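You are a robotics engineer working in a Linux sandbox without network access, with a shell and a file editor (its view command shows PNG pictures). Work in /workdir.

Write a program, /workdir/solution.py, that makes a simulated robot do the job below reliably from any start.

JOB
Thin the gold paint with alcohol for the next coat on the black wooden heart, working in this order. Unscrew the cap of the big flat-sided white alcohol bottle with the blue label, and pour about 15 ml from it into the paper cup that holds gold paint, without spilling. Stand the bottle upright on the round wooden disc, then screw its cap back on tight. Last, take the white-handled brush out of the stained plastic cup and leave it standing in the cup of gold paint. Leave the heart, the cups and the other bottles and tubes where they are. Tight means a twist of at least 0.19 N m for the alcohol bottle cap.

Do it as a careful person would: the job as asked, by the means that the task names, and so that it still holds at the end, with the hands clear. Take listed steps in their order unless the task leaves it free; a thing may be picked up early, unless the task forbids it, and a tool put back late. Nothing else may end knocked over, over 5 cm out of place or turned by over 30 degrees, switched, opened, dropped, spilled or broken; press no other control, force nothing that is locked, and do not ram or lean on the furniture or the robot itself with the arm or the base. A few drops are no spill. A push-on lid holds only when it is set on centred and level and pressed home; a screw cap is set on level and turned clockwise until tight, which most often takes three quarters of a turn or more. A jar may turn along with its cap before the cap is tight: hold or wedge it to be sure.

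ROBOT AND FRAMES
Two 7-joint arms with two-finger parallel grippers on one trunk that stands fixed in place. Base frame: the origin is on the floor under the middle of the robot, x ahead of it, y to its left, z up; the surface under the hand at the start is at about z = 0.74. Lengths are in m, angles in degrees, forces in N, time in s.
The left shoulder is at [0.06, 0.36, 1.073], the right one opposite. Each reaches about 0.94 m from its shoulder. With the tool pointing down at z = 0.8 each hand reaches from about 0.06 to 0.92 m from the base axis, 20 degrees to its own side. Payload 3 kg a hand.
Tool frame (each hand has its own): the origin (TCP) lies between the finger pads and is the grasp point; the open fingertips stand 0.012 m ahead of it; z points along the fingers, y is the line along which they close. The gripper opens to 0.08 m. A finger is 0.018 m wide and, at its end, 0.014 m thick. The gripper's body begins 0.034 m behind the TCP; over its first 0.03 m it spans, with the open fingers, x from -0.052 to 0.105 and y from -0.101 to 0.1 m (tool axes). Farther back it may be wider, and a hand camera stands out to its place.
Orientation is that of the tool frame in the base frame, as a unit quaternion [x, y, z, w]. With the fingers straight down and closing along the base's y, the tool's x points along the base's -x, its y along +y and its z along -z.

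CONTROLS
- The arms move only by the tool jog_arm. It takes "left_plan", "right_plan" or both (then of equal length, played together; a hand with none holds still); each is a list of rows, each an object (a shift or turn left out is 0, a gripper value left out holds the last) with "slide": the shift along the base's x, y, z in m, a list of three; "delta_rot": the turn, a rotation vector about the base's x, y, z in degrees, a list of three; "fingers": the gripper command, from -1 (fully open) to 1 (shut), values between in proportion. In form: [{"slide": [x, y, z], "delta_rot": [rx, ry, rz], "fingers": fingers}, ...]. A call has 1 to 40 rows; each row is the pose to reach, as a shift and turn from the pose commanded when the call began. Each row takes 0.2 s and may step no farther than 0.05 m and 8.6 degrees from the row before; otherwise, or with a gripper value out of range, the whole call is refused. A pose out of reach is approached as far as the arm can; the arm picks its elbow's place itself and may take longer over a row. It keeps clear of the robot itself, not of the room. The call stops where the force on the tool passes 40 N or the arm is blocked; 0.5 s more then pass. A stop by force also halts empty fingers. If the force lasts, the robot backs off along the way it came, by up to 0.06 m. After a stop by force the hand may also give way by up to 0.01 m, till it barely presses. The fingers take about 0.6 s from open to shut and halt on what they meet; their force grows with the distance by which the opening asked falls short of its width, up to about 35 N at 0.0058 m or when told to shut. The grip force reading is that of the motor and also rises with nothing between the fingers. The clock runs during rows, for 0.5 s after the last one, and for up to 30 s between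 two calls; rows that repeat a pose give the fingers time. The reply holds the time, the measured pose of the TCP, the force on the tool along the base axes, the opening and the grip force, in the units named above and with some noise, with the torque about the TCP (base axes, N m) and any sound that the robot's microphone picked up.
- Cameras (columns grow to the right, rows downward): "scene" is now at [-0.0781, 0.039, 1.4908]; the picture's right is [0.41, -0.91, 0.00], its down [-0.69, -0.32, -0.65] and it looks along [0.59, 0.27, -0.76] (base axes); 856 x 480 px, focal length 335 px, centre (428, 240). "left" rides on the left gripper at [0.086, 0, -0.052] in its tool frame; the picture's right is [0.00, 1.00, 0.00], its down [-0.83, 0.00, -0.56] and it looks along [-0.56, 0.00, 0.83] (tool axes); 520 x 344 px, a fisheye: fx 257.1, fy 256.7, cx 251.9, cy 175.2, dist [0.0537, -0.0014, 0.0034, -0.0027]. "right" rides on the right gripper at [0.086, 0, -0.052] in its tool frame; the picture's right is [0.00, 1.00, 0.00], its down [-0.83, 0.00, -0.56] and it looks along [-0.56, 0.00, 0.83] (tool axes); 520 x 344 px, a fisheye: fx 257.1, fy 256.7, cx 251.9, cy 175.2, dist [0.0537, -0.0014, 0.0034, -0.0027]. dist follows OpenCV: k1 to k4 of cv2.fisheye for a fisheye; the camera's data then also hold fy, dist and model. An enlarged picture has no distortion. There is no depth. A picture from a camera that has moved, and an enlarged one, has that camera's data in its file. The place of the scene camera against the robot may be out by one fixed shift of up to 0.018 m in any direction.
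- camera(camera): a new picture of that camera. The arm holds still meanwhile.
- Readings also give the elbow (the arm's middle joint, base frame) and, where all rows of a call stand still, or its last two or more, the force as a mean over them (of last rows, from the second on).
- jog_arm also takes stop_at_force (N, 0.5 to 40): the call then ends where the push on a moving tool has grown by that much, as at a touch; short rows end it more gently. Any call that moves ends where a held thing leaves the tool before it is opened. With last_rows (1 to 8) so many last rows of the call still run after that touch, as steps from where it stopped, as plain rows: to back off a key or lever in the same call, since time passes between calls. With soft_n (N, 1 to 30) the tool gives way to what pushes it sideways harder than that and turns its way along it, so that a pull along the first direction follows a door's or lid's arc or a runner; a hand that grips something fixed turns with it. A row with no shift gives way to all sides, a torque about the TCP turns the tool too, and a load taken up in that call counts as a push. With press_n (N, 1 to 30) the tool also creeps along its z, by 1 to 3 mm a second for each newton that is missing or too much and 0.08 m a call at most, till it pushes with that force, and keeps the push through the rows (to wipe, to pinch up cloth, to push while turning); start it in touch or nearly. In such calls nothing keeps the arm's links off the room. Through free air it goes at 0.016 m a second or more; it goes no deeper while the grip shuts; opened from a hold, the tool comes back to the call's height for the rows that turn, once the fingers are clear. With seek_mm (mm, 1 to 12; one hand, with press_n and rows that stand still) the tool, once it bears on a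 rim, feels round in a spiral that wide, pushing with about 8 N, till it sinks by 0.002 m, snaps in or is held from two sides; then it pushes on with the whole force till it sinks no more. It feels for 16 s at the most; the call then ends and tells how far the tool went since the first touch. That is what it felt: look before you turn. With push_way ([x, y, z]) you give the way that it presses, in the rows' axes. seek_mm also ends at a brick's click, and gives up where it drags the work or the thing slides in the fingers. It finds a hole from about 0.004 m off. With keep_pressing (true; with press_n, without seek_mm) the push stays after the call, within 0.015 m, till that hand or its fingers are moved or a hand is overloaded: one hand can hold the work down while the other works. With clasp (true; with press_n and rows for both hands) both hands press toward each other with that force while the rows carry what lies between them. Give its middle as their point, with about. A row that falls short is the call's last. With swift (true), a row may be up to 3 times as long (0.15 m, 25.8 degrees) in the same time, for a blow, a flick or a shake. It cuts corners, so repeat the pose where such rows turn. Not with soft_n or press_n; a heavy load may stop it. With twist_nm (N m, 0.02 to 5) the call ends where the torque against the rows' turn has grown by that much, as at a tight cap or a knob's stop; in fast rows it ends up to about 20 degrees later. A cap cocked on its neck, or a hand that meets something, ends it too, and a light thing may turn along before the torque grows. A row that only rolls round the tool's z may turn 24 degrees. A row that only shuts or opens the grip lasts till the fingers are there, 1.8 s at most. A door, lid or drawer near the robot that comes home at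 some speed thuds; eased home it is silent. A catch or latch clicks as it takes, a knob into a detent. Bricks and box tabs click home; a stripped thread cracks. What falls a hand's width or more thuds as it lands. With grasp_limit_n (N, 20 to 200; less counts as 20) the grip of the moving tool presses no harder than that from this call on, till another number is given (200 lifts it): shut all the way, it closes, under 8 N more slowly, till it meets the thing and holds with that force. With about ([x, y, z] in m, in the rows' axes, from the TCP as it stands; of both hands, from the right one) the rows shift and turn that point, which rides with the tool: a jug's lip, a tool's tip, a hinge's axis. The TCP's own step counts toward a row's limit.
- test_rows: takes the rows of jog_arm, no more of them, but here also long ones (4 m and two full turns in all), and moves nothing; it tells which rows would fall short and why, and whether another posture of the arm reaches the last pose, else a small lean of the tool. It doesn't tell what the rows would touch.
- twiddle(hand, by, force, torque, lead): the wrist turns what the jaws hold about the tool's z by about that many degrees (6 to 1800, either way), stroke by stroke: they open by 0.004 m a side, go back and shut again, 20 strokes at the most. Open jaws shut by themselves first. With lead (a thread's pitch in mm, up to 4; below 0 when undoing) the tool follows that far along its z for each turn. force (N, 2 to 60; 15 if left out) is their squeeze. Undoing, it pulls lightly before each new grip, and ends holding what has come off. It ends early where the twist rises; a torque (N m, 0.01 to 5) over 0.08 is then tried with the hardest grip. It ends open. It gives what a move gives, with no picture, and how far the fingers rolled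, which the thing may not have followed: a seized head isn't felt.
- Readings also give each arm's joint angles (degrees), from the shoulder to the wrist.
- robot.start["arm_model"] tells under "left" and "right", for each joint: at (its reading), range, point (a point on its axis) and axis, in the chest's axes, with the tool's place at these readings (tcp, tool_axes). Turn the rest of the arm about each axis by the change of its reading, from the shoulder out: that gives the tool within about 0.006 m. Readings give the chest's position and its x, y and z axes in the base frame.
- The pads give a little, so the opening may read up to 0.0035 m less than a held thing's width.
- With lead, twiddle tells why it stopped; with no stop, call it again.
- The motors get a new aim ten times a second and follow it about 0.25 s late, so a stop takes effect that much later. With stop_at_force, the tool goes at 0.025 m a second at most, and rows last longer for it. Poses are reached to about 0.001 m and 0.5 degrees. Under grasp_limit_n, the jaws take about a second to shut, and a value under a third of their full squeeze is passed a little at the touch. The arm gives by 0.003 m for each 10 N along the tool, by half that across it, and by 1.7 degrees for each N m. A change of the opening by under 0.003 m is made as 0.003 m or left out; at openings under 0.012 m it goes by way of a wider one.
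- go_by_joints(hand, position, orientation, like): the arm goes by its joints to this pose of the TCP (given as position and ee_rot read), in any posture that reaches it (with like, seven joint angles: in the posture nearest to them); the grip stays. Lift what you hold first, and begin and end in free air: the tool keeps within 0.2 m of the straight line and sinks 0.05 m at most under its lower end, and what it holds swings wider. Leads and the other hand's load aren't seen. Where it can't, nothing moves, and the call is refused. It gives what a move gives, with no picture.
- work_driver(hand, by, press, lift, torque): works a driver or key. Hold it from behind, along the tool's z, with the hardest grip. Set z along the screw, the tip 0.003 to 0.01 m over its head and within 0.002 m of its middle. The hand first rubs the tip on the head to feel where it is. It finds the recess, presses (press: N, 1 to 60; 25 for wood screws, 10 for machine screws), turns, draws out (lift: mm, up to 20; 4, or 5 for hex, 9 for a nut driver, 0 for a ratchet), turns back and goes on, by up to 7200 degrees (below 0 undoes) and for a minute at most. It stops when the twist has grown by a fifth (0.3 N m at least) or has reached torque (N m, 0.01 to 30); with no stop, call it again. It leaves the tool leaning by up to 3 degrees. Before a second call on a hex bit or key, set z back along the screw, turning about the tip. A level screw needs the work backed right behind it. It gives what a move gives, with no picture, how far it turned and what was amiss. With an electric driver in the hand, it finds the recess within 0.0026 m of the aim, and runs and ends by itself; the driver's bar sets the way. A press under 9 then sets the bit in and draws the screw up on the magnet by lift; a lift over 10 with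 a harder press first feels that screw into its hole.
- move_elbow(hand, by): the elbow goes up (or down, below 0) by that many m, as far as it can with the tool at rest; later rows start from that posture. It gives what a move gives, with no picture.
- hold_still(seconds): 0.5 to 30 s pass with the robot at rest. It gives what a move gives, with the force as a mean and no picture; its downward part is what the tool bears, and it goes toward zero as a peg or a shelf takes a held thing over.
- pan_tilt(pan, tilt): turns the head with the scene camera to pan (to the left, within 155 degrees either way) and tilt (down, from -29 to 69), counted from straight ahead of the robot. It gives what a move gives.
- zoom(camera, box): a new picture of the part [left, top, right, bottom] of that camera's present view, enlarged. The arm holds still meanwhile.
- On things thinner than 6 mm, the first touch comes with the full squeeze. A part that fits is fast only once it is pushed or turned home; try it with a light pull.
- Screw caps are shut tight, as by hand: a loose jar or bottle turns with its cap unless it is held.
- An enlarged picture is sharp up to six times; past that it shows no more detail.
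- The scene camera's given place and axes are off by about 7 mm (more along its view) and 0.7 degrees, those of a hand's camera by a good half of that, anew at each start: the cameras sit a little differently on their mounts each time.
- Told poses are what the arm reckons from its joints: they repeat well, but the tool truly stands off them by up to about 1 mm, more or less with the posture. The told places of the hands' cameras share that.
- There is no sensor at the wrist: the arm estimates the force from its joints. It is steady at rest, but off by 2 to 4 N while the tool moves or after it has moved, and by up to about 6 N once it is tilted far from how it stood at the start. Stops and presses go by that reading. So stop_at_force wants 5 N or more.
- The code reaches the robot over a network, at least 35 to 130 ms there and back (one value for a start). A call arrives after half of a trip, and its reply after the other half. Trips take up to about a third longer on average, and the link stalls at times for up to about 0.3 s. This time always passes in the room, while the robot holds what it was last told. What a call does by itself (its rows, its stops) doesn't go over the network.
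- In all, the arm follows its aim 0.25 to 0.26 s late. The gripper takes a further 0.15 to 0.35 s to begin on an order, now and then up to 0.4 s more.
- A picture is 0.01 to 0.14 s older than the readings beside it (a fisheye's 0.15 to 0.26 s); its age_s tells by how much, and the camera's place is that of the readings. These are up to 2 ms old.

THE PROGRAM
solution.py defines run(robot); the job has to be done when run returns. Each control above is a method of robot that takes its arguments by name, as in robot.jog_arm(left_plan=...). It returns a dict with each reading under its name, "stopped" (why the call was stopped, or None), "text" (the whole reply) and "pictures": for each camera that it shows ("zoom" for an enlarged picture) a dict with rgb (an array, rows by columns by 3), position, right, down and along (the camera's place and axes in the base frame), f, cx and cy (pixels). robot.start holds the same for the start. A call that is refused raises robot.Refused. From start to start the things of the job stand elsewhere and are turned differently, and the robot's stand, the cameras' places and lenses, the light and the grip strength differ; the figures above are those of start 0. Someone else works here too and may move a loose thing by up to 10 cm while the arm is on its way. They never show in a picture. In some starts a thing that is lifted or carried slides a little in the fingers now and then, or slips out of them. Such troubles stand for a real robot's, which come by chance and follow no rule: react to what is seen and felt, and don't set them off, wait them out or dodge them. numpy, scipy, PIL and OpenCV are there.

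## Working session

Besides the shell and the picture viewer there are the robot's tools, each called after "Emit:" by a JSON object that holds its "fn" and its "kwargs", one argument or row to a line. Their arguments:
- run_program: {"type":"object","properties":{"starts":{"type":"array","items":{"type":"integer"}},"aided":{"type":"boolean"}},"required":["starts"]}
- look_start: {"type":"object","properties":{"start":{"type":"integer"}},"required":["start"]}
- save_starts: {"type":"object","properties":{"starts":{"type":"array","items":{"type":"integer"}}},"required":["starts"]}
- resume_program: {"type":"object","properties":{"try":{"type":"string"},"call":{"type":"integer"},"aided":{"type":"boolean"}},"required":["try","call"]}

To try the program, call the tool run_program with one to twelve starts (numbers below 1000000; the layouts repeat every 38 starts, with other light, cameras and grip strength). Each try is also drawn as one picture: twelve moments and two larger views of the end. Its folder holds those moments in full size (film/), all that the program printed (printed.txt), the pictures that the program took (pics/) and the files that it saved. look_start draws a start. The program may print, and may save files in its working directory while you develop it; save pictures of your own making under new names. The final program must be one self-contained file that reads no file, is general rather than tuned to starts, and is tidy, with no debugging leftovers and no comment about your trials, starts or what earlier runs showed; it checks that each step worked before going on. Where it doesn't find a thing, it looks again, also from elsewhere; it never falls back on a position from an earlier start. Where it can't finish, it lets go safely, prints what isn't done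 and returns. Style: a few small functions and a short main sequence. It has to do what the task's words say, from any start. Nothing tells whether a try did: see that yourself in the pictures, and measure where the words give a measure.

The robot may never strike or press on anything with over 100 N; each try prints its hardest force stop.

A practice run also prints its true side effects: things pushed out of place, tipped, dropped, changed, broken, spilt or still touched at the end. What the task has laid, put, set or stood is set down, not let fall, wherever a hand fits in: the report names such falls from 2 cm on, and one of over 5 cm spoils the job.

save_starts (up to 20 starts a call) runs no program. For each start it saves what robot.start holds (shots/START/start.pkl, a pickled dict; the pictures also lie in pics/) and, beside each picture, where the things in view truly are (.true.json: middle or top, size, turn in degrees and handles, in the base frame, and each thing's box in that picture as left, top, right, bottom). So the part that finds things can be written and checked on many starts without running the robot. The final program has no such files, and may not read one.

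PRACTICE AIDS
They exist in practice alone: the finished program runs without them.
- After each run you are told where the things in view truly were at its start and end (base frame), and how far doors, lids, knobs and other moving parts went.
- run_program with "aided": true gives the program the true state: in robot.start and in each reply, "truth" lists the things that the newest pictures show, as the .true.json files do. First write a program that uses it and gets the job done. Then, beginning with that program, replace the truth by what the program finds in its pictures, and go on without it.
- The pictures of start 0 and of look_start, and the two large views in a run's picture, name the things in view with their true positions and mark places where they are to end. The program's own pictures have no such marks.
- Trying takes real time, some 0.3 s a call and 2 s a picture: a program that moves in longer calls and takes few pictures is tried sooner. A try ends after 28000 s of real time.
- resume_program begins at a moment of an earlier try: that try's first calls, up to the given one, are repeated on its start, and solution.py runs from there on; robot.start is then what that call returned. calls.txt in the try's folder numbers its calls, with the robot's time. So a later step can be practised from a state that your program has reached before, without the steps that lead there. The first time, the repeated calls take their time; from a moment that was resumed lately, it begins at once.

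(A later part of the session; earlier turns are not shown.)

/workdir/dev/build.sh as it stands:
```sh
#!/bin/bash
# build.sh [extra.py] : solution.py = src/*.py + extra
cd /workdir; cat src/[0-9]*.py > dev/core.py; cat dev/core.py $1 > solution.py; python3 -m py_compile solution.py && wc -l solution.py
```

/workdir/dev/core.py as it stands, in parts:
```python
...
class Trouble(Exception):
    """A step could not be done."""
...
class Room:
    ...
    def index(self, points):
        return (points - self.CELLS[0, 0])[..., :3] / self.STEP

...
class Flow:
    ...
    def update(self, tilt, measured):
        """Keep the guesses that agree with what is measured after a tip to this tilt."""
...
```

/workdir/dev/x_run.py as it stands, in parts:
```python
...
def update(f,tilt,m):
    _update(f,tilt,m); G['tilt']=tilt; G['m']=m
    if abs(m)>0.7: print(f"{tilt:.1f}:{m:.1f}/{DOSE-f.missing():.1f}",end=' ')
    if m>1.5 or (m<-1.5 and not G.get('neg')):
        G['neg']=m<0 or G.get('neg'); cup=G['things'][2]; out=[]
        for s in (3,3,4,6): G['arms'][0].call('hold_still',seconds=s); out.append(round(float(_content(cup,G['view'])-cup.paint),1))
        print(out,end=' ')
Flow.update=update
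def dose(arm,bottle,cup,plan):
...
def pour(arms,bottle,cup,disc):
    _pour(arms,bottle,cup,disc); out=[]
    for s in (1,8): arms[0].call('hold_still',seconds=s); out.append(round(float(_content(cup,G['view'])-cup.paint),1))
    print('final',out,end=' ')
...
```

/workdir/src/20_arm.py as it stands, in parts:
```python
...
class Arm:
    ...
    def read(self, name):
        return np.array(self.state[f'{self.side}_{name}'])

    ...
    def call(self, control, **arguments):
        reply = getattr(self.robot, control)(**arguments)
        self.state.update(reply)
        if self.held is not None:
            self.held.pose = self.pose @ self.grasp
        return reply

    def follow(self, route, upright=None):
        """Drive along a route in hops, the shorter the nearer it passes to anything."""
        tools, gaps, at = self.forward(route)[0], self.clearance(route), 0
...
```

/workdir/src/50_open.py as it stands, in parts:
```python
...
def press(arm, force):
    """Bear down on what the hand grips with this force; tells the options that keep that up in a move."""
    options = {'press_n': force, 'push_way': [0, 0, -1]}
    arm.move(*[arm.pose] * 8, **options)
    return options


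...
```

```bash
cd /workdir; cat src/50_open.py src/55_carry.py src/60_pour.py
```

```text
# ---------------------------------------------------------------- the bottle and its cap

CAP_SEAT = pose(UP * 0.154)       # the tight cap, in the bottle's frame
# The tool that holds the bottle by its flat sides, likewise: below the cap, or steeper for a long reach.
LOW_HOLD = pose([-0.024, 0, 0.084]) @ slant(30, False)
STEEP_HOLD = pose([-0.024, 0, 0.103]) @ slant(45, False)
FLIPS = np.array([np.eye(4), turn(z=180)])
PITCHES = (90, 70, 55, 47)        # how steeply a hand may come at the cap
CAP_WIDTH, CAP_GAP, BODY_WIDTH = 0.029, 0.042, 0.051
LEAD, THREAD = 0.003 / 360, 520   # the cap's rise for a degree, and the degrees that take it off


def cap_grips(pitches, step=15):
    """Tool poses in the cap's frame that put the pads on its sides, the fingertips above its lower edge."""
    return np.array([turn(z=bearing) @ pose(UP * np.interp(pitch, [45, 90], [0.0122, 0.0095])) @ slant(pitch) @ pose(UP * -0.004)
                     for pitch in pitches for bearing in range(0, 360, step)])


def hold_path(hold):
    """Before the bottle, on it, and lifting it."""
    return np.array([pose([-0.06, 0, 0.035]) @ hold, hold, raised(hold, 0.08)])


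def arcs(arm, bottle, place, grips, spans, **how):
    """Paths that come to the cap and turn clockwise with it (bottle's frame), their scores and their postures."""
    turns = np.array([[CAP_SEAT @ turn(z=-angle) @ grip for angle in np.linspace(0, span, 5)] for span in spans for grip in grips])
    paths = np.concatenate([turns[:, :1] @ pose(UP * -0.07), raised(turns[:, :1], 0.03), turns, raised(turns[:, -1:], 0.04)], 1)
    scores, ways = arm.postures(place @ paths, skip=[bottle], opening=CAP_GAP, load=NO_LOAD, **how)
    return paths, scores + np.repeat(spans, len(grips)) / 300 + 0.2 * (-paths[:, 0, 2, 2]), ways


def teamwork(holder, bottle, places, pitches=PITCHES, need=0.012, seeds=6):
    """For the bottle in each pose, how well this arm steadies it while the other turns its cap, and in what postures."""
    bare = {'opening': OPEN, 'load': NO_LOAD}
    scores, ways = holder.postures(places[:, None] @ hold_path(LOW_HOLD), need, seeds, skip=[bottle], partner=holder.other.rest, **bare)
    merits = np.full(len(places), -np.inf)
    for i in ranked(scores + RNG.uniform(0, 1, len(scores)), 80):
        turning = arcs(holder.other, bottle, places[i], cap_grips(pitches, 30), [40], need=need, seeds=seeds,
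                       partner=holder.bulk(ways[i, :2], **bare))[1]
        merits[i] = min(scores[i], turning.max())
    return merits, ways


def fetch(arms, bottle, places, merits):
    """Carry the bottle by its cap to the best of these poses that a hand can give it."""
    grips = CAP_SEAT @ cap_grips((90, 65, 50, 38))
    paths = from_above(grips, (0.06, 0, 0.06, 0.13, 0.2))
    places, merits = (places[:, None] @ FLIPS).reshape(-1, 4, 4), np.repeat(merits, 2)
    arm, onward = best_carrier(arms, bottle, grips, paths, places, merits, 0.05)
    arm.grip(0.05)
    i = approach(arm, bottle, paths, merits=onward, need=0.007, seeds=30)
    arm.move(*bottle.pose @ paths[i, :2], speed=0.06)
    grasp(arm, bottle, CAP_WIDTH)
    lift(arm, 0.2)
    put_away(arm, places, 0.05, merits)


def best_team(holders, bottle, pitches=PITCHES, need=0.007):
    """For the bottle where it stands: the best arm to steady it, the bottle's pose for that and the postures; or None."""
    places = np.tile(bottle.pose @ FLIPS, (5, 1, 1))
    plans = [teamwork(holder, bottle, places, pitches, need, 12) for holder in holders]
    merits = np.array([plan[0] for plan in plans])
    k, i = np.unravel_index(merits.argmax(), merits.shape)
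    return (holders[k], places[i], plans[k][1][i]) if np.isfinite(merits[k, i]) else None


def over_cap(arm, bottle, pitches, **how):
    """Bring the hand before the bottle's top, see that the bottle is there, and tell the arc to turn the cap through."""
    paths, *choices = arcs(arm, bottle, bottle.pose, cap_grips(pitches), (40, 80, 120), need=0.005, seeds=30, **how)
    arc = paths[arm.travel(*choices)]
    if not unmoved(bottle, arm):
        raise Trouble('the bottle has been moved')
    return arc


def steady(holder, place, way, bottle, pitches=PITCHES):
    """Grip the standing bottle's body, with the other hand ready over its top; tells that hand's arc."""
    bottle.pose = place
    holder.other.park()
    holder.grip(OPEN)
    holder.travel(np.zeros(1), way[None])
    arc = over_cap(holder.other, bottle, pitches, partner=holder.bulk(way[:2]))
    holder.move(*bottle.pose @ hold_path(LOW_HOLD)[:2], speed=0.06)
    grasp(holder, bottle, BODY_WIDTH)
    bottle.fit(holder.other.look(bottle), 0.004)
    holder.hold(bottle)
    return arc


def press(arm, force):
    """Bear down on what the hand grips with this force; tells the options that keep that up in a move."""
    options = {'press_n': force, 'push_way': [0, 0, -1]}
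    arm.move(*[arm.pose] * 8, **options)
    return options


def twist(arm, bottle, angle, pressed, **options):
    """Grip the cap and turn it along its thread; pressed down, a bottle that no hand steadies does not turn with it."""
    if abs(arm.grip(0) - CAP_WIDTH) > 0.004:
        raise Trouble('the fingers miss the cap')
    turns = [pose(bottle.place + UP * LEAD * a) @ turn(z=a) @ pose(-bottle.place) @ arm.pose for a in np.linspace(0, angle, 5)[1:]]
    arm.move(*turns, **options, **(press(arm, 30) if pressed else {}))
    if pressed:
        press(arm, 4)


def comes_off(arm, bottle, cap):
    """Pull lightly at the gripped cap; tells whether it comes away, and without the bottle."""
    seat, stand = arm.pose, bottle.pose
    cap.pose = raised(stand @ CAP_SEAT, LEAD * THREAD)
    arm.hold(cap)
    free = not arm.move(raised(seat, 0.02), speed=0.01, stop_at_force=9)
    if free and arm.other.held is not bottle:
        bottle.capped = False
        free = bottle.likeliest([stand, raised(stand, 0.02)], [arm.picture()])[0] is stand
    bottle.pose, bottle.capped = stand, not free
    if not free:
        arm.move(seat, speed=0.02)
    return free


def unscrew(arm, bottle, cap, arc):
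    """Turn the cap stroke by stroke, till it comes off."""
    span = -difference(arc[2], arc[-2])[1][2]
    arm.grip(CAP_GAP)
    arm.move(*bottle.pose @ arc[:2], speed=0.06)
    for turned in np.arange(0, 2 * THREAD, span):
        arm.move(*raised(bottle.pose, LEAD * min(turned, THREAD)) @ arc[2:-1], speed=0.05, spin=40)
        twist(arm, bottle, span, arm.other.held is not bottle, spin=30)
        if turned + span > THREAD + 30 and comes_off(arm, bottle, cap):
            return lift(arm, 0.03)
        arm.release(CAP_GAP)
    raise Trouble('the cap does not come off')


def cappers(arms, bottle, place):
    """The arms, each with a pitch, that can turn the cap of a bottle in this pose."""
    return [(arm, pitch) for pitch in PITCHES for arm in arms
            if arcs(arm, bottle, place, cap_grips([pitch]), [40], need=0.007, seeds=30, partner=arm.other.rest)[1].max() > -np.inf]


def picking(arm, pitch, cap, spots):
    """Whether this arm can pick the cap up from each of these spots."""
    paths = from_above((standing(spots, 360)[:, None] @ cap_grips([pitch], 15 if pitch < 60 else 30)).reshape(-1, 4, 4))
    scores = arm.postures(paths, 0.008, 4 + 30 // len(spots), skip=[cap], opening=0.05, load=NO_LOAD, partner=arm.other.rest)[0]
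    return np.isfinite(scores).reshape(len(spots), -1).any(1)


def lay_down(arm, cap, users):
    """Put the cap on the table, clear of other things, where most of the users (arm and pitch) can pick it up.

    Failing that, it goes where the other arm can take it over."""
    room = arm.room
    spots = np.vstack([room.spots(0.045, [arm], count=70), room.spots(0.045, [arm, arm.other], count=30)])
    served = sum(picking(*user, cap, spots) for user in users) / max(len(users), 1)
    merits = 4 * (served > 0) + served + np.minimum(room.distance(spots + 0.003 * UP), 0.15) / 0.3
    if not any(user is arm for user, _ in users):
        merits += 2 * picking(arm.other, PITCHES[1], cap, spots)
    put_away(arm, standing(spots, 30), 0.05, np.repeat(merits, 12))
    room.things.append(cap)


def open_bottle(arms, bottle, cap, cup, disc):
    """Bring the bottle to where both hands can work on it, and take its cap off."""
    for fetched in range(4):
        if not bottle.capped:
            return None
        team = best_team(arms, bottle, need=0.007 if fetched else 0.015)
        if team:
            holder = team[0]
            unscrew(holder.other, bottle, cap, steady(*team, bottle))
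            holder.release(OPEN)
            withdraw(holder)
            return lay_down(holder.other, cap, cappers(arms, bottle, raised(disc.pose, 0.006)))
        pourer, hold = choose_pourer(arms, bottle, cup, disc)
        places = standing(pourer.room.spots(0.06, arms, [bottle]))
        merits = np.max([teamwork(arm, bottle, places)[0] for arm in arms], 0) + 0.3 * (reach(pourer, hold, bottle, places) > 0.5)
        merits = np.maximum(merits, RNG.uniform(-2, -1, len(merits)))
        chosen = np.append(ranked(merits, 24), ranked(-merits, 16))
        fetch(arms, bottle, places[chosen], merits[chosen])
    raise Trouble('the bottle does not get to a place where it can be opened')


# ---------------------------------------------------------------- carrying the open bottle

def reach(arm, hold, bottle, places):
    """How well this arm takes the bottle in this hold, from either end, were it standing in each of these poses."""
    paths = (places[:, None] @ FLIPS).reshape(-1, 1, 4, 4) @ hold_path(hold)
    scores = arm.postures(paths, 0.011, skip=[bottle], opening=OPEN, load=NO_LOAD, partner=arm.other.rest)[0]
    return scores.reshape(-1, 2).max(1)


def check_hold(arm, *views):
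    """See that the fingers still have the bottle well below its shoulder; tells how far it has slid."""
    shift = slid(arm, *views)
    x, _, z = np.linalg.inv(arm.grasp)[:3, 3]
    if z > 0.114 or x < -0.031:
        raise Trouble('the bottle is sliding out of the fingers')
    return shift


def take(arm, hold, bottle):
    """Grip the standing bottle's body and lift it, while the other hand watches."""
    arm.grip(OPEN)
    i = approach(arm, bottle, FLIPS[:, None] @ hold_path(hold), watched=True, need=0.006, seeds=60)
    bottle.pose = bottle.pose @ FLIPS[i]
    arm.move(*bottle.pose @ hold_path(hold)[:2], speed=0.06)
    grasp(arm, bottle, BODY_WIDTH)
    lift(arm, 0.08)
    check_hold(arm, *arm.other.look(bottle))
    arm.other.park()


def take_up(pourer, hold, bottle):
    """Get the bottle into the pourer's hand; where that can't reach it, it is first stood elsewhere."""
    if not np.isfinite(reach(pourer, hold, bottle, bottle.pose[None])[0]):
        options = list(itertools.product((pourer, pourer.other), (LOW_HOLD, STEEP_HOLD)))
        places = standing(pourer.room.spots(0.06, [pourer, pourer.other], [bottle], 40))
        merits = reach(pourer, hold, bottle, places)
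        carrier, grip = max(options, key=lambda option: min(reach(*option, bottle, bottle.pose[None])[0],
                                                            np.minimum(merits, reach(*option, bottle, places)).max()))
        take(carrier, grip, bottle)
        put_away(carrier, places, OPEN, merits)
    take(pourer, hold, bottle)
    return pourer


def stand_on_disc(arms, bottle, cup, disc):
    """Stand the bottle on the disc, turned so that both hands can work on it if they can at all."""
    arm = next((arm for arm in arms if arm.held is bottle), None) or take_up(*choose_pourer(arms, bottle, cup, disc), bottle)
    places = standing(UP * 0.006, 15)
    team = np.max([teamwork(holder, bottle, disc.pose @ places)[0] for holder in arms], 0)
    merits = np.maximum(np.maximum(team, np.roll(team, len(team) // 2)), -1)
    i = approach(arm, disc, from_above(places @ np.linalg.inv(arm.grasp), (0.09, 0)), True, merits, opening=OPEN, seeds=40)
    slid(arm, *arm.other.look(bottle))
    set_down(arm, disc.pose @ places[i], OPEN)
    withdraw(arm)
    unmoved(bottle, arm.other)
    if not disc.bears(bottle):
        raise Trouble('the bottle is not on the disc')


# ---------------------------------------------------------------- pouring

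DOSE, PORTION = 15.0, 5.5         # ml to pour, in all and at the most at a time
TILTS = np.arange(0, 101, 10)
HIGHEST = 0.14                    # from higher above the rim the stream scatters too far
FIRST_TILT, PAUSE = 65, 8         # the tilt from which it may run, and how far the bottle tips back between portions


def spout(bearing, height):
    """Where the lip has to be, from the middle of the cup's mouth, to pour toward this bearing from this height."""
    throw, angle = 0.047 * np.sqrt(height), np.radians(bearing)
    return np.stack(np.broadcast_arrays(-throw * np.cos(angle), -throw * np.sin(angle), height), -1)


def tipped(tilt, bearing, edge):
    """The bottle as it tips toward bearing over this edge of its mouth, in the frame of the spot that it pours from."""
    back = np.interp(tilt, [0, 30], [0.075, 0])
    return turn(z=bearing) @ pose([-back, 0, 0]) @ turn(y=tilt) @ pose([-0.011, 0, -0.166]) @ turn(z=edge)


def tippings(arm, grasp, bottle, cup):
    """Ways to tip the bottle over the cup, each as low as the room allows.

    Tells their bearings, edges and the lip's heights, then their scores and postures."""
    sides = np.array(list(itertools.product(range(0, 360, 10), (0, -35, 35, -60, 60))))
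    tools = pose(cup.top) @ np.array([[tipped(tilt, *side) for tilt in TILTS] for side in sides]) @ np.linalg.inv(grasp)
    load = bottle.carried(grasp)
    balls = np.vstack([HAND + [0, 0, 0, 0.004], load])
    centres, heights = apply(tools, balls[:, :3]), np.full(tools.shape[:2], 0.03)
    low = np.ones(heights.shape, bool)
    for _ in range(60):
        points = centres[low] + spout(sides[:, :1], heights)[low][:, None]
        low[low] = (np.minimum(arm.room.distance(points, [bottle]), points[..., 2] - TABLE) - balls[:, 3]).min(1) < 0.007
        heights += 0.004 * low
    heights = np.maximum.accumulate(heights[:, ::-1], 1)[:, ::-1]
    tools[..., :3, 3] += spout(sides[:, :1], heights)
    scores, ways = arm.postures(tools, 0.006, opening=BODY_WIDTH, load=load, skip=[bottle], partner=arm.other.rest)
    scores[heights[:, -2] > HIGHEST] = -np.inf
    return np.column_stack([sides, heights]), scores - 30 * heights[:, 6:].mean(1) - np.abs(sides[:, 1]) / 200, ways


def watched_tippings(arm, grasp, bottle, cup):
    """Such plans and their postures, their merits if the other hand is to look into the cup meanwhile, and its vantages."""
    plans, scores, ways = tippings(arm, grasp, bottle, cup)
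    sides = np.arange(-96, 97, 16)

    def vantages_for(i):
        partner = arm.bulk(ways[i], opening=BODY_WIDTH, load=bottle.carried(grasp))
        merits, postures = arm.other.vantages(cup.top, plans[i, 0] + sides, (52, 60), partner=partner)
        return merits - np.repeat(np.abs(sides) < 30, len(merits) // len(sides)), postures
    return plans, ways, *watchable(scores, vantages_for, 5)


def choose_pourer(arms, bottle, cup, disc):
    """The arm and the hold that do best at pouring and at standing the bottle on the disc."""
    def merit(option):
        onward = reach(*option, bottle, standing(disc.top, 30)).max() + 0.5 * np.isfinite(reach(*option, bottle, bottle.pose[None])[0])
        return onward + (watched_tippings(option[0], np.linalg.inv(option[1]), bottle, cup)[2].max() if onward > -np.inf else 0)
    return max(itertools.product(arms, (LOW_HOLD, STEEP_HOLD)), key=merit)


def over_cup(arm, bottle, cup):
    """Bring the bottle before the cup and the other hand to where it looks into it; tells the way to tip it."""
    for _ in range(4):
        arm.other.park()
        plans, ways, merits, vantages = watched_tippings(arm, arm.grasp, bottle, cup)
        i = arm.travel(merits, ways)
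        arm.other.travel(*vantages[i])
        if unmoved(cup, arm.other) and check_hold(arm, *arm.other.look(bottle)) < 0.008:
            return plans[i]
    raise Trouble('the cup or the bottle does not stay in its place')


def tip(arm, cup, plan, *tilts, spin=20):
    """Tip the held bottle over the cup through these tilts."""
    bottles = [pose(cup.top + spout(plan[0], np.interp(tilt, TILTS, plan[2:]))) @ tipped(tilt, *plan[:2]) for tilt in tilts]
    if arm.move(*bottles @ np.linalg.inv(arm.grasp), spin=spin):
        raise Trouble('the bottle is stopped as it tips')


class Flow:
    """Many guesses at the tilt at which the bottle overflows, and at how much has run out of it."""

    def __init__(self, poured, count=6000):
        self.onset = RNG.uniform(FIRST_TILT, TILTS[-1], count)
        self.poured = RNG.normal(poured, self.noise(poured) * (poured > 0), count).clip(0)
        self.measured = poured

    @staticmethod
    def noise(poured):
        """How far off a reading may be; a surface that has been poured on is less even."""
        return np.minimum(0.5 + 0.3 * poured, 1.7)

    def portion(self, tilt):
        """What runs out over a weir as small as the mouth during one brief tip."""
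        return 1.1 * np.maximum(tilt - self.onset - self.poured / 11, 0) ** 1.5

    def missing(self):
        return DOSE - max(np.median(self.poured), self.measured - 1)

    def next_tilt(self):
        """The largest tilt that neither passes the dose nor risks a gush."""
        tilts = np.arange(FIRST_TILT - 5, TILTS[-1], 0.1)
        portions = self.portion(tilts[:, None])
        return tilts[(portions.mean(1) < self.missing()) & (np.percentile(portions, 99, axis=1) < PORTION)].max()

    def doubt(self, degrees):
        self.onset = RNG.normal(self.onset, degrees)

    def update(self, tilt, measured):
        """Keep the guesses that agree with what is measured after a tip to this tilt."""
        poured = self.poured + self.portion(tilt) * RNG.lognormal(0, 0.2, len(self.onset))
        weights = (1 + ((measured - poured) / self.noise(poured)) ** 2 / 4) ** -2.5 / self.noise(poured)
        kept = RNG.choice(len(poured), len(poured), p=weights / weights.sum())
        self.onset, self.poured, self.measured = self.onset[kept], poured[kept], measured
        self.doubt(0.15)


def dose(arm, bottle, cup, plan):
    """Tip the bottle briefly, ever a little farther, and measure the cup at rest after each time."""
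    view = arm.other.picture()
    content = cup.content(view)
    cup.paint = cup.paint or content
    flow = Flow(max(content - cup.paint, 0))
    tip(arm, cup, plan, *TILTS[TILTS < FIRST_TILT - PAUSE], FIRST_TILT - PAUSE)
    for _ in range(40):
        if flow.missing() < 1:
            return
        shift = check_hold(arm, view.enlarged(bottle.pose[:3] @ [0, 0, 0.11, 1], 0.08))
        if shift > 0.015:
            raise Trouble('the bottle has slid too far to go on pouring')
        flow.doubt(200 * shift)
        tilt = flow.next_tilt()
        tip(arm, cup, plan, *[tilt] * 4, tilt - PAUSE, spin=12)
        arm.call('hold_still', seconds=5)
        flow.update(tilt, cup.content(view) - cup.paint)
    raise Trouble('too little runs out of the bottle')


def pour(arms, bottle, cup, disc):
    """Pour the dose into the cup, and bring the bottle upright again."""
    arm = take_up(*choose_pourer(arms, bottle, cup, disc), bottle)
    plan = over_cup(arm, bottle, cup)
    try:
        dose(arm, bottle, cup, plan)
    finally:
        tip(arm, cup, plan, *TILTS[np.cos(np.radians(TILTS)) > bottle.pose[2, 2] - 0.01][::-1])
```

```bash
cd /workdir; cat src/70_close.py src/80_brush.py src/90_main.py; ls dev dev/cache; cat /tmp/py /tmp/sub.py
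```

```text
# ---------------------------------------------------------------- capping

TIGHT = 0.3       # N m
ASIDE = np.vstack([np.zeros(3), ring(0.0012, count=6), ring(0.0024, count=11)])


def capping_plan(arms, bottle, cap):
    """The arm that screws the cap on, its pitch, and how the other one steadies the bottle (None: it can't).

    A cap that lies out of such an arm's reach is first passed on to it."""
    users = cappers(arms, bottle, bottle.pose)
    for _ in range(3):
        able = [user for user in users if bottle.capped or picking(*user, cap, cap.place[None])[0]]
        for arm, pitch in able:
            team = best_team([arm.other], bottle, [pitch])
            if team:
                return arm, pitch, team
        if able:
            return *able[0], None
        helpers = itertools.product([users[0][0], users[0][0].other] if users else [], PITCHES)
        helper = next((helper for helper in helpers if picking(*helper, cap, cap.place[None])[0]), None)
        if helper:
            pick_cap(*helper, cap)
            lay_down(helper[0], cap, users)
    raise Trouble('no hand reaches both the cap and the bottle')


def pick_cap(arm, pitch, cap):
    paths = from_above(cap_grips([pitch]))
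    arm.grip(0.05)
    i = approach(arm, cap, paths, need=0.006, seeds=40)
    arm.move(*cap.pose @ paths[i], speed=0.05)
    grasp(arm, cap, CAP_WIDTH)
    arm.room.things.remove(cap)
    lift(arm, 0.06)


def set_cap_on(arm, bottle, cap, arc):
    """Lower the held cap over the neck; where it lands on the neck's rim, try again a little aside."""
    if slid(arm, arm.look(cap)[1]):
        raise Trouble('the cap has slid in the fingers')
    seat = bottle.pose @ arc[2]
    seat[:2, 3] += (bottle.top - (seat @ arm.grasp)[:3, 3])[:2]
    arm.move(raised(seat, 0.03), raised(seat, 0.018), speed=0.03)
    for aside in ASIDE:
        arm.move(pose(aside + 0.016 * UP) @ seat, speed=0.02)
        arm.lower(0.018)
        if arm.pose[2, 3] < seat[2, 3] + 0.008:
            bottle.pose = pose((cap.place - bottle.top) * [1, 1, 0]) @ bottle.pose
            arm.held, bottle.capped = None, True
            return
        arm.move(raised(arm.pose, 0.005), speed=0.02)
    lift(arm, 0.04)
    raise Trouble('the cap does not go over the neck')


def turned_along(arm, bottle):
    """Look how far the bottle has turned clockwise since it was last seen."""
    before = bottle.pose
    bottle.examine(arm.look(bottle), bottle.place)
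    return (20 - difference(before, bottle.pose)[1][2]) % 180 - 20


def screw_on(arm, bottle, arc):
    """Turn the cap stroke by stroke till it stalls twice running; tells how far it went on the bottle.

    A bottle that no hand steadies is pressed down from when it first turns along."""
    span, arc, seen = -difference(arc[2], arc[-2])[1][2], bottle.pose @ arc, Bottle(bottle.pose)
    alone, pressed, total, stalls = arm.other.held is not bottle, False, 0, 0
    for _ in range(int(2 * THREAD / span)):
        twist(arm, bottle, -span, pressed, spin=15, twist_nm=TIGHT)
        stroke = np.clip(-difference(arc[2], arm.pose)[1][2], 0, span)
        arm.grip(CAP_GAP)
        gain = stroke - (turned_along(arm, seen) if alone else 0)
        total, stalls = total + gain, stalls + 1 if gain < 15 and pressed == alone else 0
        if stalls == 2:
            return total
        pressed = alone and (pressed or gain < span - 12)
        arm.move(*raised(arc[2 + int(4 * stroke / span):1:-1], 0.002), speed=0.05, spin=40)
    raise Trouble('the cap does not get tight')


def close_bottle(arms, bottle, cap, cup, disc):
    """Screw the cap back on, and see that the bottle then still stands on the disc."""
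    if not disc.bears(bottle):
        stand_on_disc(arms, bottle, cup, disc)
    arm, pitch, team = capping_plan(arms, bottle, cap)
    if not bottle.capped:
        pick_cap(arm, pitch, cap)
    arc = steady(*team, bottle, [pitch]) if team else over_cap(arm, bottle, [pitch])
    fresh = not bottle.capped
    if fresh:
        set_cap_on(arm, bottle, cap, arc)
    else:
        arm.grip(CAP_GAP)
        arm.move(*bottle.pose @ arc[:3], speed=0.05)
    if screw_on(arm, bottle, arc) < 200 and fresh:
        unscrew(arm, bottle, cap, arc)
        raise Trouble('the cap sat crooked')
    arm.move(raised(arm.pose, 0.04), speed=0.05)
    let_go(arm.other)
    unmoved(bottle, arm)
    arm.park()
    if not disc.bears(bottle):
        raise Trouble('the bottle has come off the disc')


# ---------------------------------------------------------------- the brush

BRUSH_WIDTH, BRUSH_GAP = 0.007, 0.034
BRUSH_GRIPS = np.array([turn(z=spin) @ pose(UP * 0.133) @ slant(pitch, False) for pitch in (90, 65, 40) for spin in range(0, 360, 30)])
HEADINGS, SPINS = standing(np.zeros(3), 30), standing(np.zeros(3), 60)
# Poses, in a cup's frame, in which the brush stands on the bottom, just short of leaning on the rim.
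LEANINGS = (HEADINGS[:, None] @ pose([-0.01, 0, 0.004]) @ turn(y=25) @ SPINS).reshape(-1, 4, 4)


def stand_brush(arm, brush, cup):
    """Stand the held brush in this cup, leaning on the rim."""
    cup.brush = None
    i = approach(arm, cup, from_above(LEANINGS @ np.linalg.inv(arm.grasp), (0.1, 0.03, 0)), True, opening=BRUSH_GAP, need=0.006)
    slid(arm, *arm.other.look(brush))
    tool = cup.pose @ LEANINGS[i] @ np.linalg.inv(arm.grasp)
    if arm.move(raised(tool, 0.09), speed=0.05) or arm.move(raised(tool, 0.015), speed=0.03):
        raise Trouble('the brush is stopped on its way into the cup')
    arm.lower(0.015)
    arm.release(BRUSH_GAP)
    cup.brush, cup.pose = brush, cup.pose @ HEADINGS[i // len(SPINS)]
    withdraw(arm)


def move_brush(arms, brush, tumbler, cup):
    """Take the brush out of the stained cup and stand it in the paint."""
    paths = np.stack([BRUSH_GRIPS @ pose(UP * -0.07), BRUSH_GRIPS], 1)
    paths = np.concatenate([paths, np.linalg.inv(tumbler.rest) @ raised(tumbler.rest @ paths[:, 1:], 0.1)], 1)
    arm, onward = best_carrier(arms, brush, BRUSH_GRIPS, paths, cup.pose @ LEANINGS, np.inf, BRUSH_GAP)
    if not cup.brush:
        arm.grip(BRUSH_GAP)
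        i = approach(arm, tumbler, tumbler.rest @ paths, merits=onward, need=0.006, seeds=30, skip=[brush])
        arm.move(*brush.pose @ paths[i, :2], speed=0.05)
        grasp(arm, brush, BRUSH_WIDTH)
        lift(arm, 0.1)
        stand_brush(arm, brush, cup)
    unmoved(cup, arm.other)
    arm.other.park()


# ---------------------------------------------------------------- the job

def let_go(arm):
    """Open the hand where it is, and take it out of the way."""
    arm.release(min(arm.read('opening') + 0.025, OPEN))
    if arm.clearance(arm.joints)[0] < 0.01:
        withdraw(arm)
    arm.park()


def tidy(arms, tumbler):
    """After trouble: free both hands, putting down what they carry and looking for what they have lost."""
    arms[0].call('hold_still', seconds=1)
    for arm in sorted(arms, key=lambda arm: arm.held is not None and arm.held.place[2]):
        thing = arm.held
        if thing is None or thing.place[2] < thing.floor + 0.003:
            let_go(arm)
        elif arm.read('opening') < 0.002:
            let_go(arm)
            thing.pose, thing.floor = pose([*thing.place[:2], TABLE]), TABLE
            search(tumbler if thing is tumbler.brush else thing, arm, [])
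            arm.room.things += [thing] * (thing not in arm.room.things)
        elif isinstance(thing, Brush):
            stand_brush(arm, thing, tumbler)
        elif isinstance(thing, Cap):
            lay_down(arm, thing, [(arm, pitch) for pitch in PITCHES])
        else:
            put_away(arm, standing(arm.room.spots(0.06, [arm], [thing], 40)), min(arm.read('opening') + 0.025, OPEN))


def attempt(step, arms, tumbler, tries=4):
    """Do a step, freeing the hands and beginning it again after trouble; tells whether it got done."""
    troubles = (Trouble, arms[0].robot.Refused)
    for tried in range(tries):
        try:
            if tried:
                tidy(arms, tumbler)
            step()
            return True
        except troubles as trouble:
            print(f'Trouble: {trouble}.')
    with contextlib.suppress(*troubles):
        tidy(arms, tumbler)
    return False


def run(robot):
    state, room = dict(robot.start), Room()
    arms = [Arm(robot, state, side, room) for side in ('right', 'left')]
    arms[0].other, arms[1].other = arms[::-1]
    bottle, cap, cup, disc, brush, tumbler = Bottle(), Cap(), Cup(), Disc(), Brush(), Tumbler()
    tumbler.brush = brush
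    room.things = [bottle, cup, disc, tumbler, brush]
    steps = [('find the things', lambda: survey(arms, [bottle, cup, disc, tumbler])),
             ('unscrew the cap', lambda: open_bottle(arms, bottle, cap, cup, disc)),
             ('pour 15 ml into the gold paint', lambda: pour(arms, bottle, cup, disc)),
             ('stand the bottle on the disc', lambda: stand_on_disc(arms, bottle, cup, disc)),
             ('screw the cap on', lambda: close_bottle(arms, bottle, cap, cup, disc)),
             ('stand the brush in the gold paint', lambda: move_brush(arms, brush, tumbler, cup))]
    for i, (_, step) in enumerate(steps):
        if not attempt(step, arms, tumbler):
            print('Not done:', '; '.join(name for name, _ in steps[i:]))
            return
    print('The job is done.')
dev:
__pycache__
build.sh
cache
core.py
fake.py
harness.py
kin.py
lg.py
lib.py
m0.png
m1.png
m2.png
mkcache.py
mont.py
recache.py
replay.py
sub.py
t_b.py
t_b2.py
t_brush.py
t_c.py
t_cal.py
t_d.py
t_det.py
t_far.py
t_far2.py
t_far3.py
t_find.py
t_fing.py
t_fing2.py
t_fit.py
t_h.py
t_hi.py
t_hi2.py
t_in.py
t_l.py
t_lab.py
t_late.py
t_lip.py
t_lv.py
t_map.py
t_mem.py
t_mv.py
t_o.py
t_own.py
t_p2.py
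t_p3.py
t_p4.py
t_p5.py
t_p6.py
t_park.py
t_pf.py
t_plan.py
t_pp.py
t_pz.py
t_pz2.py
t_pz3.py
t_pz4.py
t_sd.py
t_sh.py
t_shape.py
t_shape2.py
t_sl.py
t_sl10.py
t_sl11.py
t_sl2.py
t_sl3.py
t_sl4.py
t_sl5.py
t_sl6.py
t_sl7.py
t_sl8.py
t_sl9.py
t_snap.py
t_st.py
t_str.py
t_tote.py
t_tr.py
t_trunk.py
t_u.py
t_u2.py
t_v.py
t_w.py
t_w2.py
t_z.py
truth.py
util.py
world.npz
world.py
x_1.py
x_2.py
x_3.py
x_4.py
x_5.py
x_6.py
x_7.py
x_calm.py
x_common.py
x_hand.py
x_run.py
x_survey.py
x_true.py

dev/cache:
103.pkl
112.pkl
38.pkl
38.png
40.pkl
41.pkl
41.png
42.pkl
43.pkl
43.png
44.pkl
45.pkl
46.pkl
46.png
47.pkl
47.png
48.pkl
49.pkl
51.pkl
51.png
52.pkl
53.pkl
54.pkl
55.pkl
55.png
60.pkl
61.pkl
61.png
64.pkl
64.png
69.pkl
69.png
74.pkl
74.png
75.pkl
75.png
77.pkl
88.pkl
b51.stash
c0.3743.stash
#!/bin/bash
cd /workdir/dev; PYTHONPATH=$PYTHONPATH:/workdir/dev exec python3 "$@"
def sub(f,a,b):
    f='/workdir/src/'+f; s=open(f).read(); assert s.count(a)==1,(f,a,s.count(a)); open(f,'w').write(s.replace(a,b))
def cut(f,a,z,b):
    f='/workdir/src/'+f; s=open(f).read(); i=s.index(a); j=s.index(z,i+1) if z else len(s); open(f,'w').write(s[:i]+b+s[j:])
```

```bash
cd /workdir; cat > /tmp/e.py <<'EOF'
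import sys; sys.path.insert(0,'/tmp'); from sub import *
sub('20_arm.py',"""        self.state.update(reply)
        if self.held is not None:
            self.held.pose = self.pose @ self.grasp
        return reply
""","""        self.state.update(reply)
        if self.held is not None:
            self.held.pose = self.pose @ self.grasp
            if self.read('opening') < 0.002:
                raise Trouble(f'the {self.held.name} has slipped out of the fingers')
        return reply
""")
sub('90_main.py',"arms[0].call('hold_still', seconds=1)","arms[0].state.update(arms[0].robot.hold_still(seconds=1))")
sub('50_open.py',"press(arm, 30)","press(arm, 27)")
EOF
python3 /tmp/e.py; grep -n "left the tool" runs/03[2-5]*/calls.txt | cut -c1-260 | head; cat dev/harness.py; cat dev/lg.py; ls runs/035_start49 | head -30; head -c 1500 runs/035_start49/calls.txt
```

```text
import json,time,numpy as np
class Logged:
    def __init__(s,robot):
        s._r=robot; s.n=0; s.start=robot.start; s.Refused=robot.Refused; s._f=open('log.jsonl','w'); s._t=time.time(); s.truth={}
        s._w('start',{},robot.start)
    def _w(s,name,k,r):
        for t in r.get('truth') or []: s.truth[t['name']]=t
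        s._f.write(json.dumps({'name':name,'wall':round(time.time()-s._t,1),'args':k,'r':{a:b for a,b in r.items() if a not in('pictures','text')},'tail':r.get('text','').split('head pan')[-1][-300:]},default=lambda o:np.asarray(o).tolist())+'\n'); s._f.flush()
    def __getattr__(s,name):
        def f(**k):
            try: r=getattr(s._r,name)(**k)
            except s.Refused as e:
                print('  REFUSED',name,str(e)[:200]); s._w(name,k,{'refused':str(e)}); raise
            s._w(name,k,r)
            if r.get('stopped') and 'as much as was asked' not in r['stopped'] and 'amount asked' not in r['stopped']: print('  stopped:',name,r['stopped'][:150])
            return r
        return f
import sys,json,numpy as np
d=sys.argv[1]; a=int(sys.argv[2]) if len(sys.argv)>2 else 0; b=int(sys.argv[3]) if len(sys.argv)>3 else 9999
L=[json.loads(l) for l in open(f'/workdir/runs/{d}/log.jsonl')]
if a<0: a+=len(L)
for i,e in list(enumerate(L))[a:b]:
    r,k=e['r'],e['args']
    if 'clock' not in r: print(i,e['name'],k.get('camera',''),r.get('refused','')[:100]); continue
    s='left' if 'left_plan' in k or k.get('hand')=='left' else 'right' if 'right_plan' in k or k.get('hand')=='right' else None
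    if not s: print(i,e['name'],r['clock']); continue
    o={x:y for x,y in k.items() if x not in('left_plan','right_plan','position','orientation','like','hand')}
    pl=k.get(s+'_plan'); last=f"{len(pl)}r "+' '.join(f'{x[0]}={np.round(y,3)}' for x,y in pl[-1].items()) if pl else ''
    print(i,e['name'][:6],s[0],r['clock'],r[s+'_position'],'F',r[s+'_wrist_force'],'T',r[s+'_ft_torque'],'o',r[s+'_opening'],last,o or '',(r.get('stopped') or '')[:110])
calls.txt
film
film.png
log.jsonl
pics
printed.txt
snap_1.pkl
solution.py
survey.pkl
1 3.0 s go_by_joints
2 4.7 s hold_still
3 4.7 s camera
4 6.9 s go_by_joints
5 7.9 s hold_still
6 8.0 s camera
7 9.0 s jog_arm
8 10.0 s hold_still
9 10.1 s camera
10 11.1 s jog_arm
11 12.1 s hold_still
12 12.2 s camera
13 14.3 s go_by_joints
14 16.4 s go_by_joints
15 17.8 s go_by_joints
16 18.9 s hold_still
17 18.9 s camera
18 19.9 s jog_arm
19 21.0 s hold_still
20 21.0 s camera
21 22.0 s jog_arm
22 23.1 s hold_still
23 23.1 s camera
24 25.1 s go_by_joints
25 26.2 s hold_still
26 26.2 s camera
27 27.4 s jog_arm
28 28.4 s hold_still
29 28.5 s camera
30 29.5 s jog_arm
31 30.6 s hold_still
32 30.6 s camera
33 32.7 s go_by_joints
34 34.7 s go_by_joints
35 36.5 s go_by_joints
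36 37.6 s hold_still
37 37.6 s camera
38 38.6 s jog_arm
39 39.6 s hold_still
40 39.7 s camera
41 40.7 s jog_arm
42 41.8 s hold_still
43 41.8 s camera
44 43.9 s go_by_joints
45 45.9 s go_by_joints
46 47.5 s go_by_joints
47 49.0 s go_by_joints
48 50.3 s go_by_joints
49 51.3 s hold_still
50 51.4 s camera
51 52.3 s jog_arm
52 53.3 s hold_still
53 53.4 s camera
54 54.4 s jog_arm
55 55.5 s hold_still
56 55.5 s camera
57 57.0 s go_by_joints
58 58.3 s go_by_joints
59 59.8 s go_by_joints
60 61.5 s go_by_joints
61 63.7 s go_by_joints
62 65.6 s go_by_joints
63 66.7 s go_by_joints
64 67.8 s hold_still
65 67.8 s camera
66 68.8 s jog_arm
67 69.9 s hold_still
68 69.9 s camera
69 71.6 s jog_arm
70 72.7 s hold_still
71 72.8 s camera
72 75.0 s go_by_joints
73 77.1 s go_by_joints
74 79.5 s go_by_joints
75 80.5 s go_by_joints
76 
```

```bash
cd /workdir; python3 - <<'EOF'
import json,glob
for f in sorted(glob.glob('runs/0[23]*/log.jsonl')):
    L=[json.loads(l) for l in open(f)]
    for i,e in enumerate(L):
        if 'left the tool' in str(e['r'].get('stopped')):
            r=e['r']; s='left' if 'left_plan' in e['args'] or e['args'].get('hand')=='left' else 'right'
            prev=next(x['r'] for x in L[i-1::-1] if 'clock' in x['r']); nxt=next((x['r'] for x in L[i+1:] if 'clock' in x['r']),r)
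            print(f[5:18],i,e['name'],r['clock'],s,'open',prev[s+'_opening'],r[s+'_opening'],nxt[s+'_opening'],'z',prev[s+'_position'][2],r[s+'_position'][2],r['stopped'][:90])
EOF
```

```text
024_start43/l 312 jog_arm 572.8 right open 0.0504 0.0344 0.0 z 0.858 0.9226 stopped in row 5 (right hand): the held thing left the tool; the commanded pose is now the
026_start43/l 150 go_by_joints 315.1 right open 0.0504 0.0 0.0 z 1.0732 1.0679 stopped (right hand): the held thing left the tool; the commanded pose is now the measured
026_start46/l 17 jog_arm 54.7 left open 0.0282 0.0 0.0 z 0.9231 0.9707 stopped in row 4 (left hand): the held thing left the tool; the commanded pose is now the 
026_start46/l 384 jog_arm 749.8 left open 0.0282 0.0 0.0 z 0.7966 0.7783 stopped in row 10 (left hand): the held thing left the tool; the commanded pose is now the
033_start88/l 333 jog_arm 572.6 right open 0.0505 0.0216 0.0 z 0.858 0.9211 stopped in row 5 (right hand): the held thing left the tool; the commanded pose is now the
034_start40/l 202 jog_arm 274.9 left open 0.0279 0.0 0.0 z 0.9091 0.9245 stopped in row 4 (left hand): the held thing left the tool; the commanded pose is now the 
034_start40/l 204 jog_arm 277.0 right open 0.0801 0.0801 0.0801 z 1.2211 1.2211 stopped in row 1 (left hand): the held thing left the tool; the commanded pose is now the 
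034_start40/l 333 go_by_joints 553.9 left open 0.0282 0.0 0.0 z 0.9192 0.8681 stopped (left hand): the held thing left the tool; the commanded pose is now the measured 
035_start49/l 210 jog_arm 275.8 left open 0.0281 0.0 0.0 z 0.9244 1.0265 stopped in row 7 (left hand): the held thing left the tool; the commanded pose is now the 
035_start54/l 316 jog_arm 504.6 left open 0.0276 0.0 0.0 z 0.7966 0.7675 stopped in row 15 (left hand): the held thing left the tool; the commanded pose is now the
```

```bash
cd /workdir; cat > /tmp/e.py <<'EOF'
import sys; sys.path.insert(0,'/tmp'); from sub import *
sub('20_arm.py',"            if self.read('opening') < 0.002:\n","            if self.read('opening') < 0.002 or 'left the tool' in str(reply['stopped']):\n")
s=open('/workdir/dev/x_run.py').read()
a=s.index("    if m>1.5 or (m<-1.5"); b=s.index("Flow.update=update")
s=s[:a]+s[b:]
s=s.replace("for s in (1,8): arms[0]","for s in (4,): arms[0]")
open('/workdir/dev/x_run.py','w').write(s)
EOF
python3 /tmp/e.py; for n in 49; do cp runs/035_start$n/survey.pkl dev/cache/$n.pkl; done; dev/build.sh dev/x_run.py
```

```text
1889 solution.py
```

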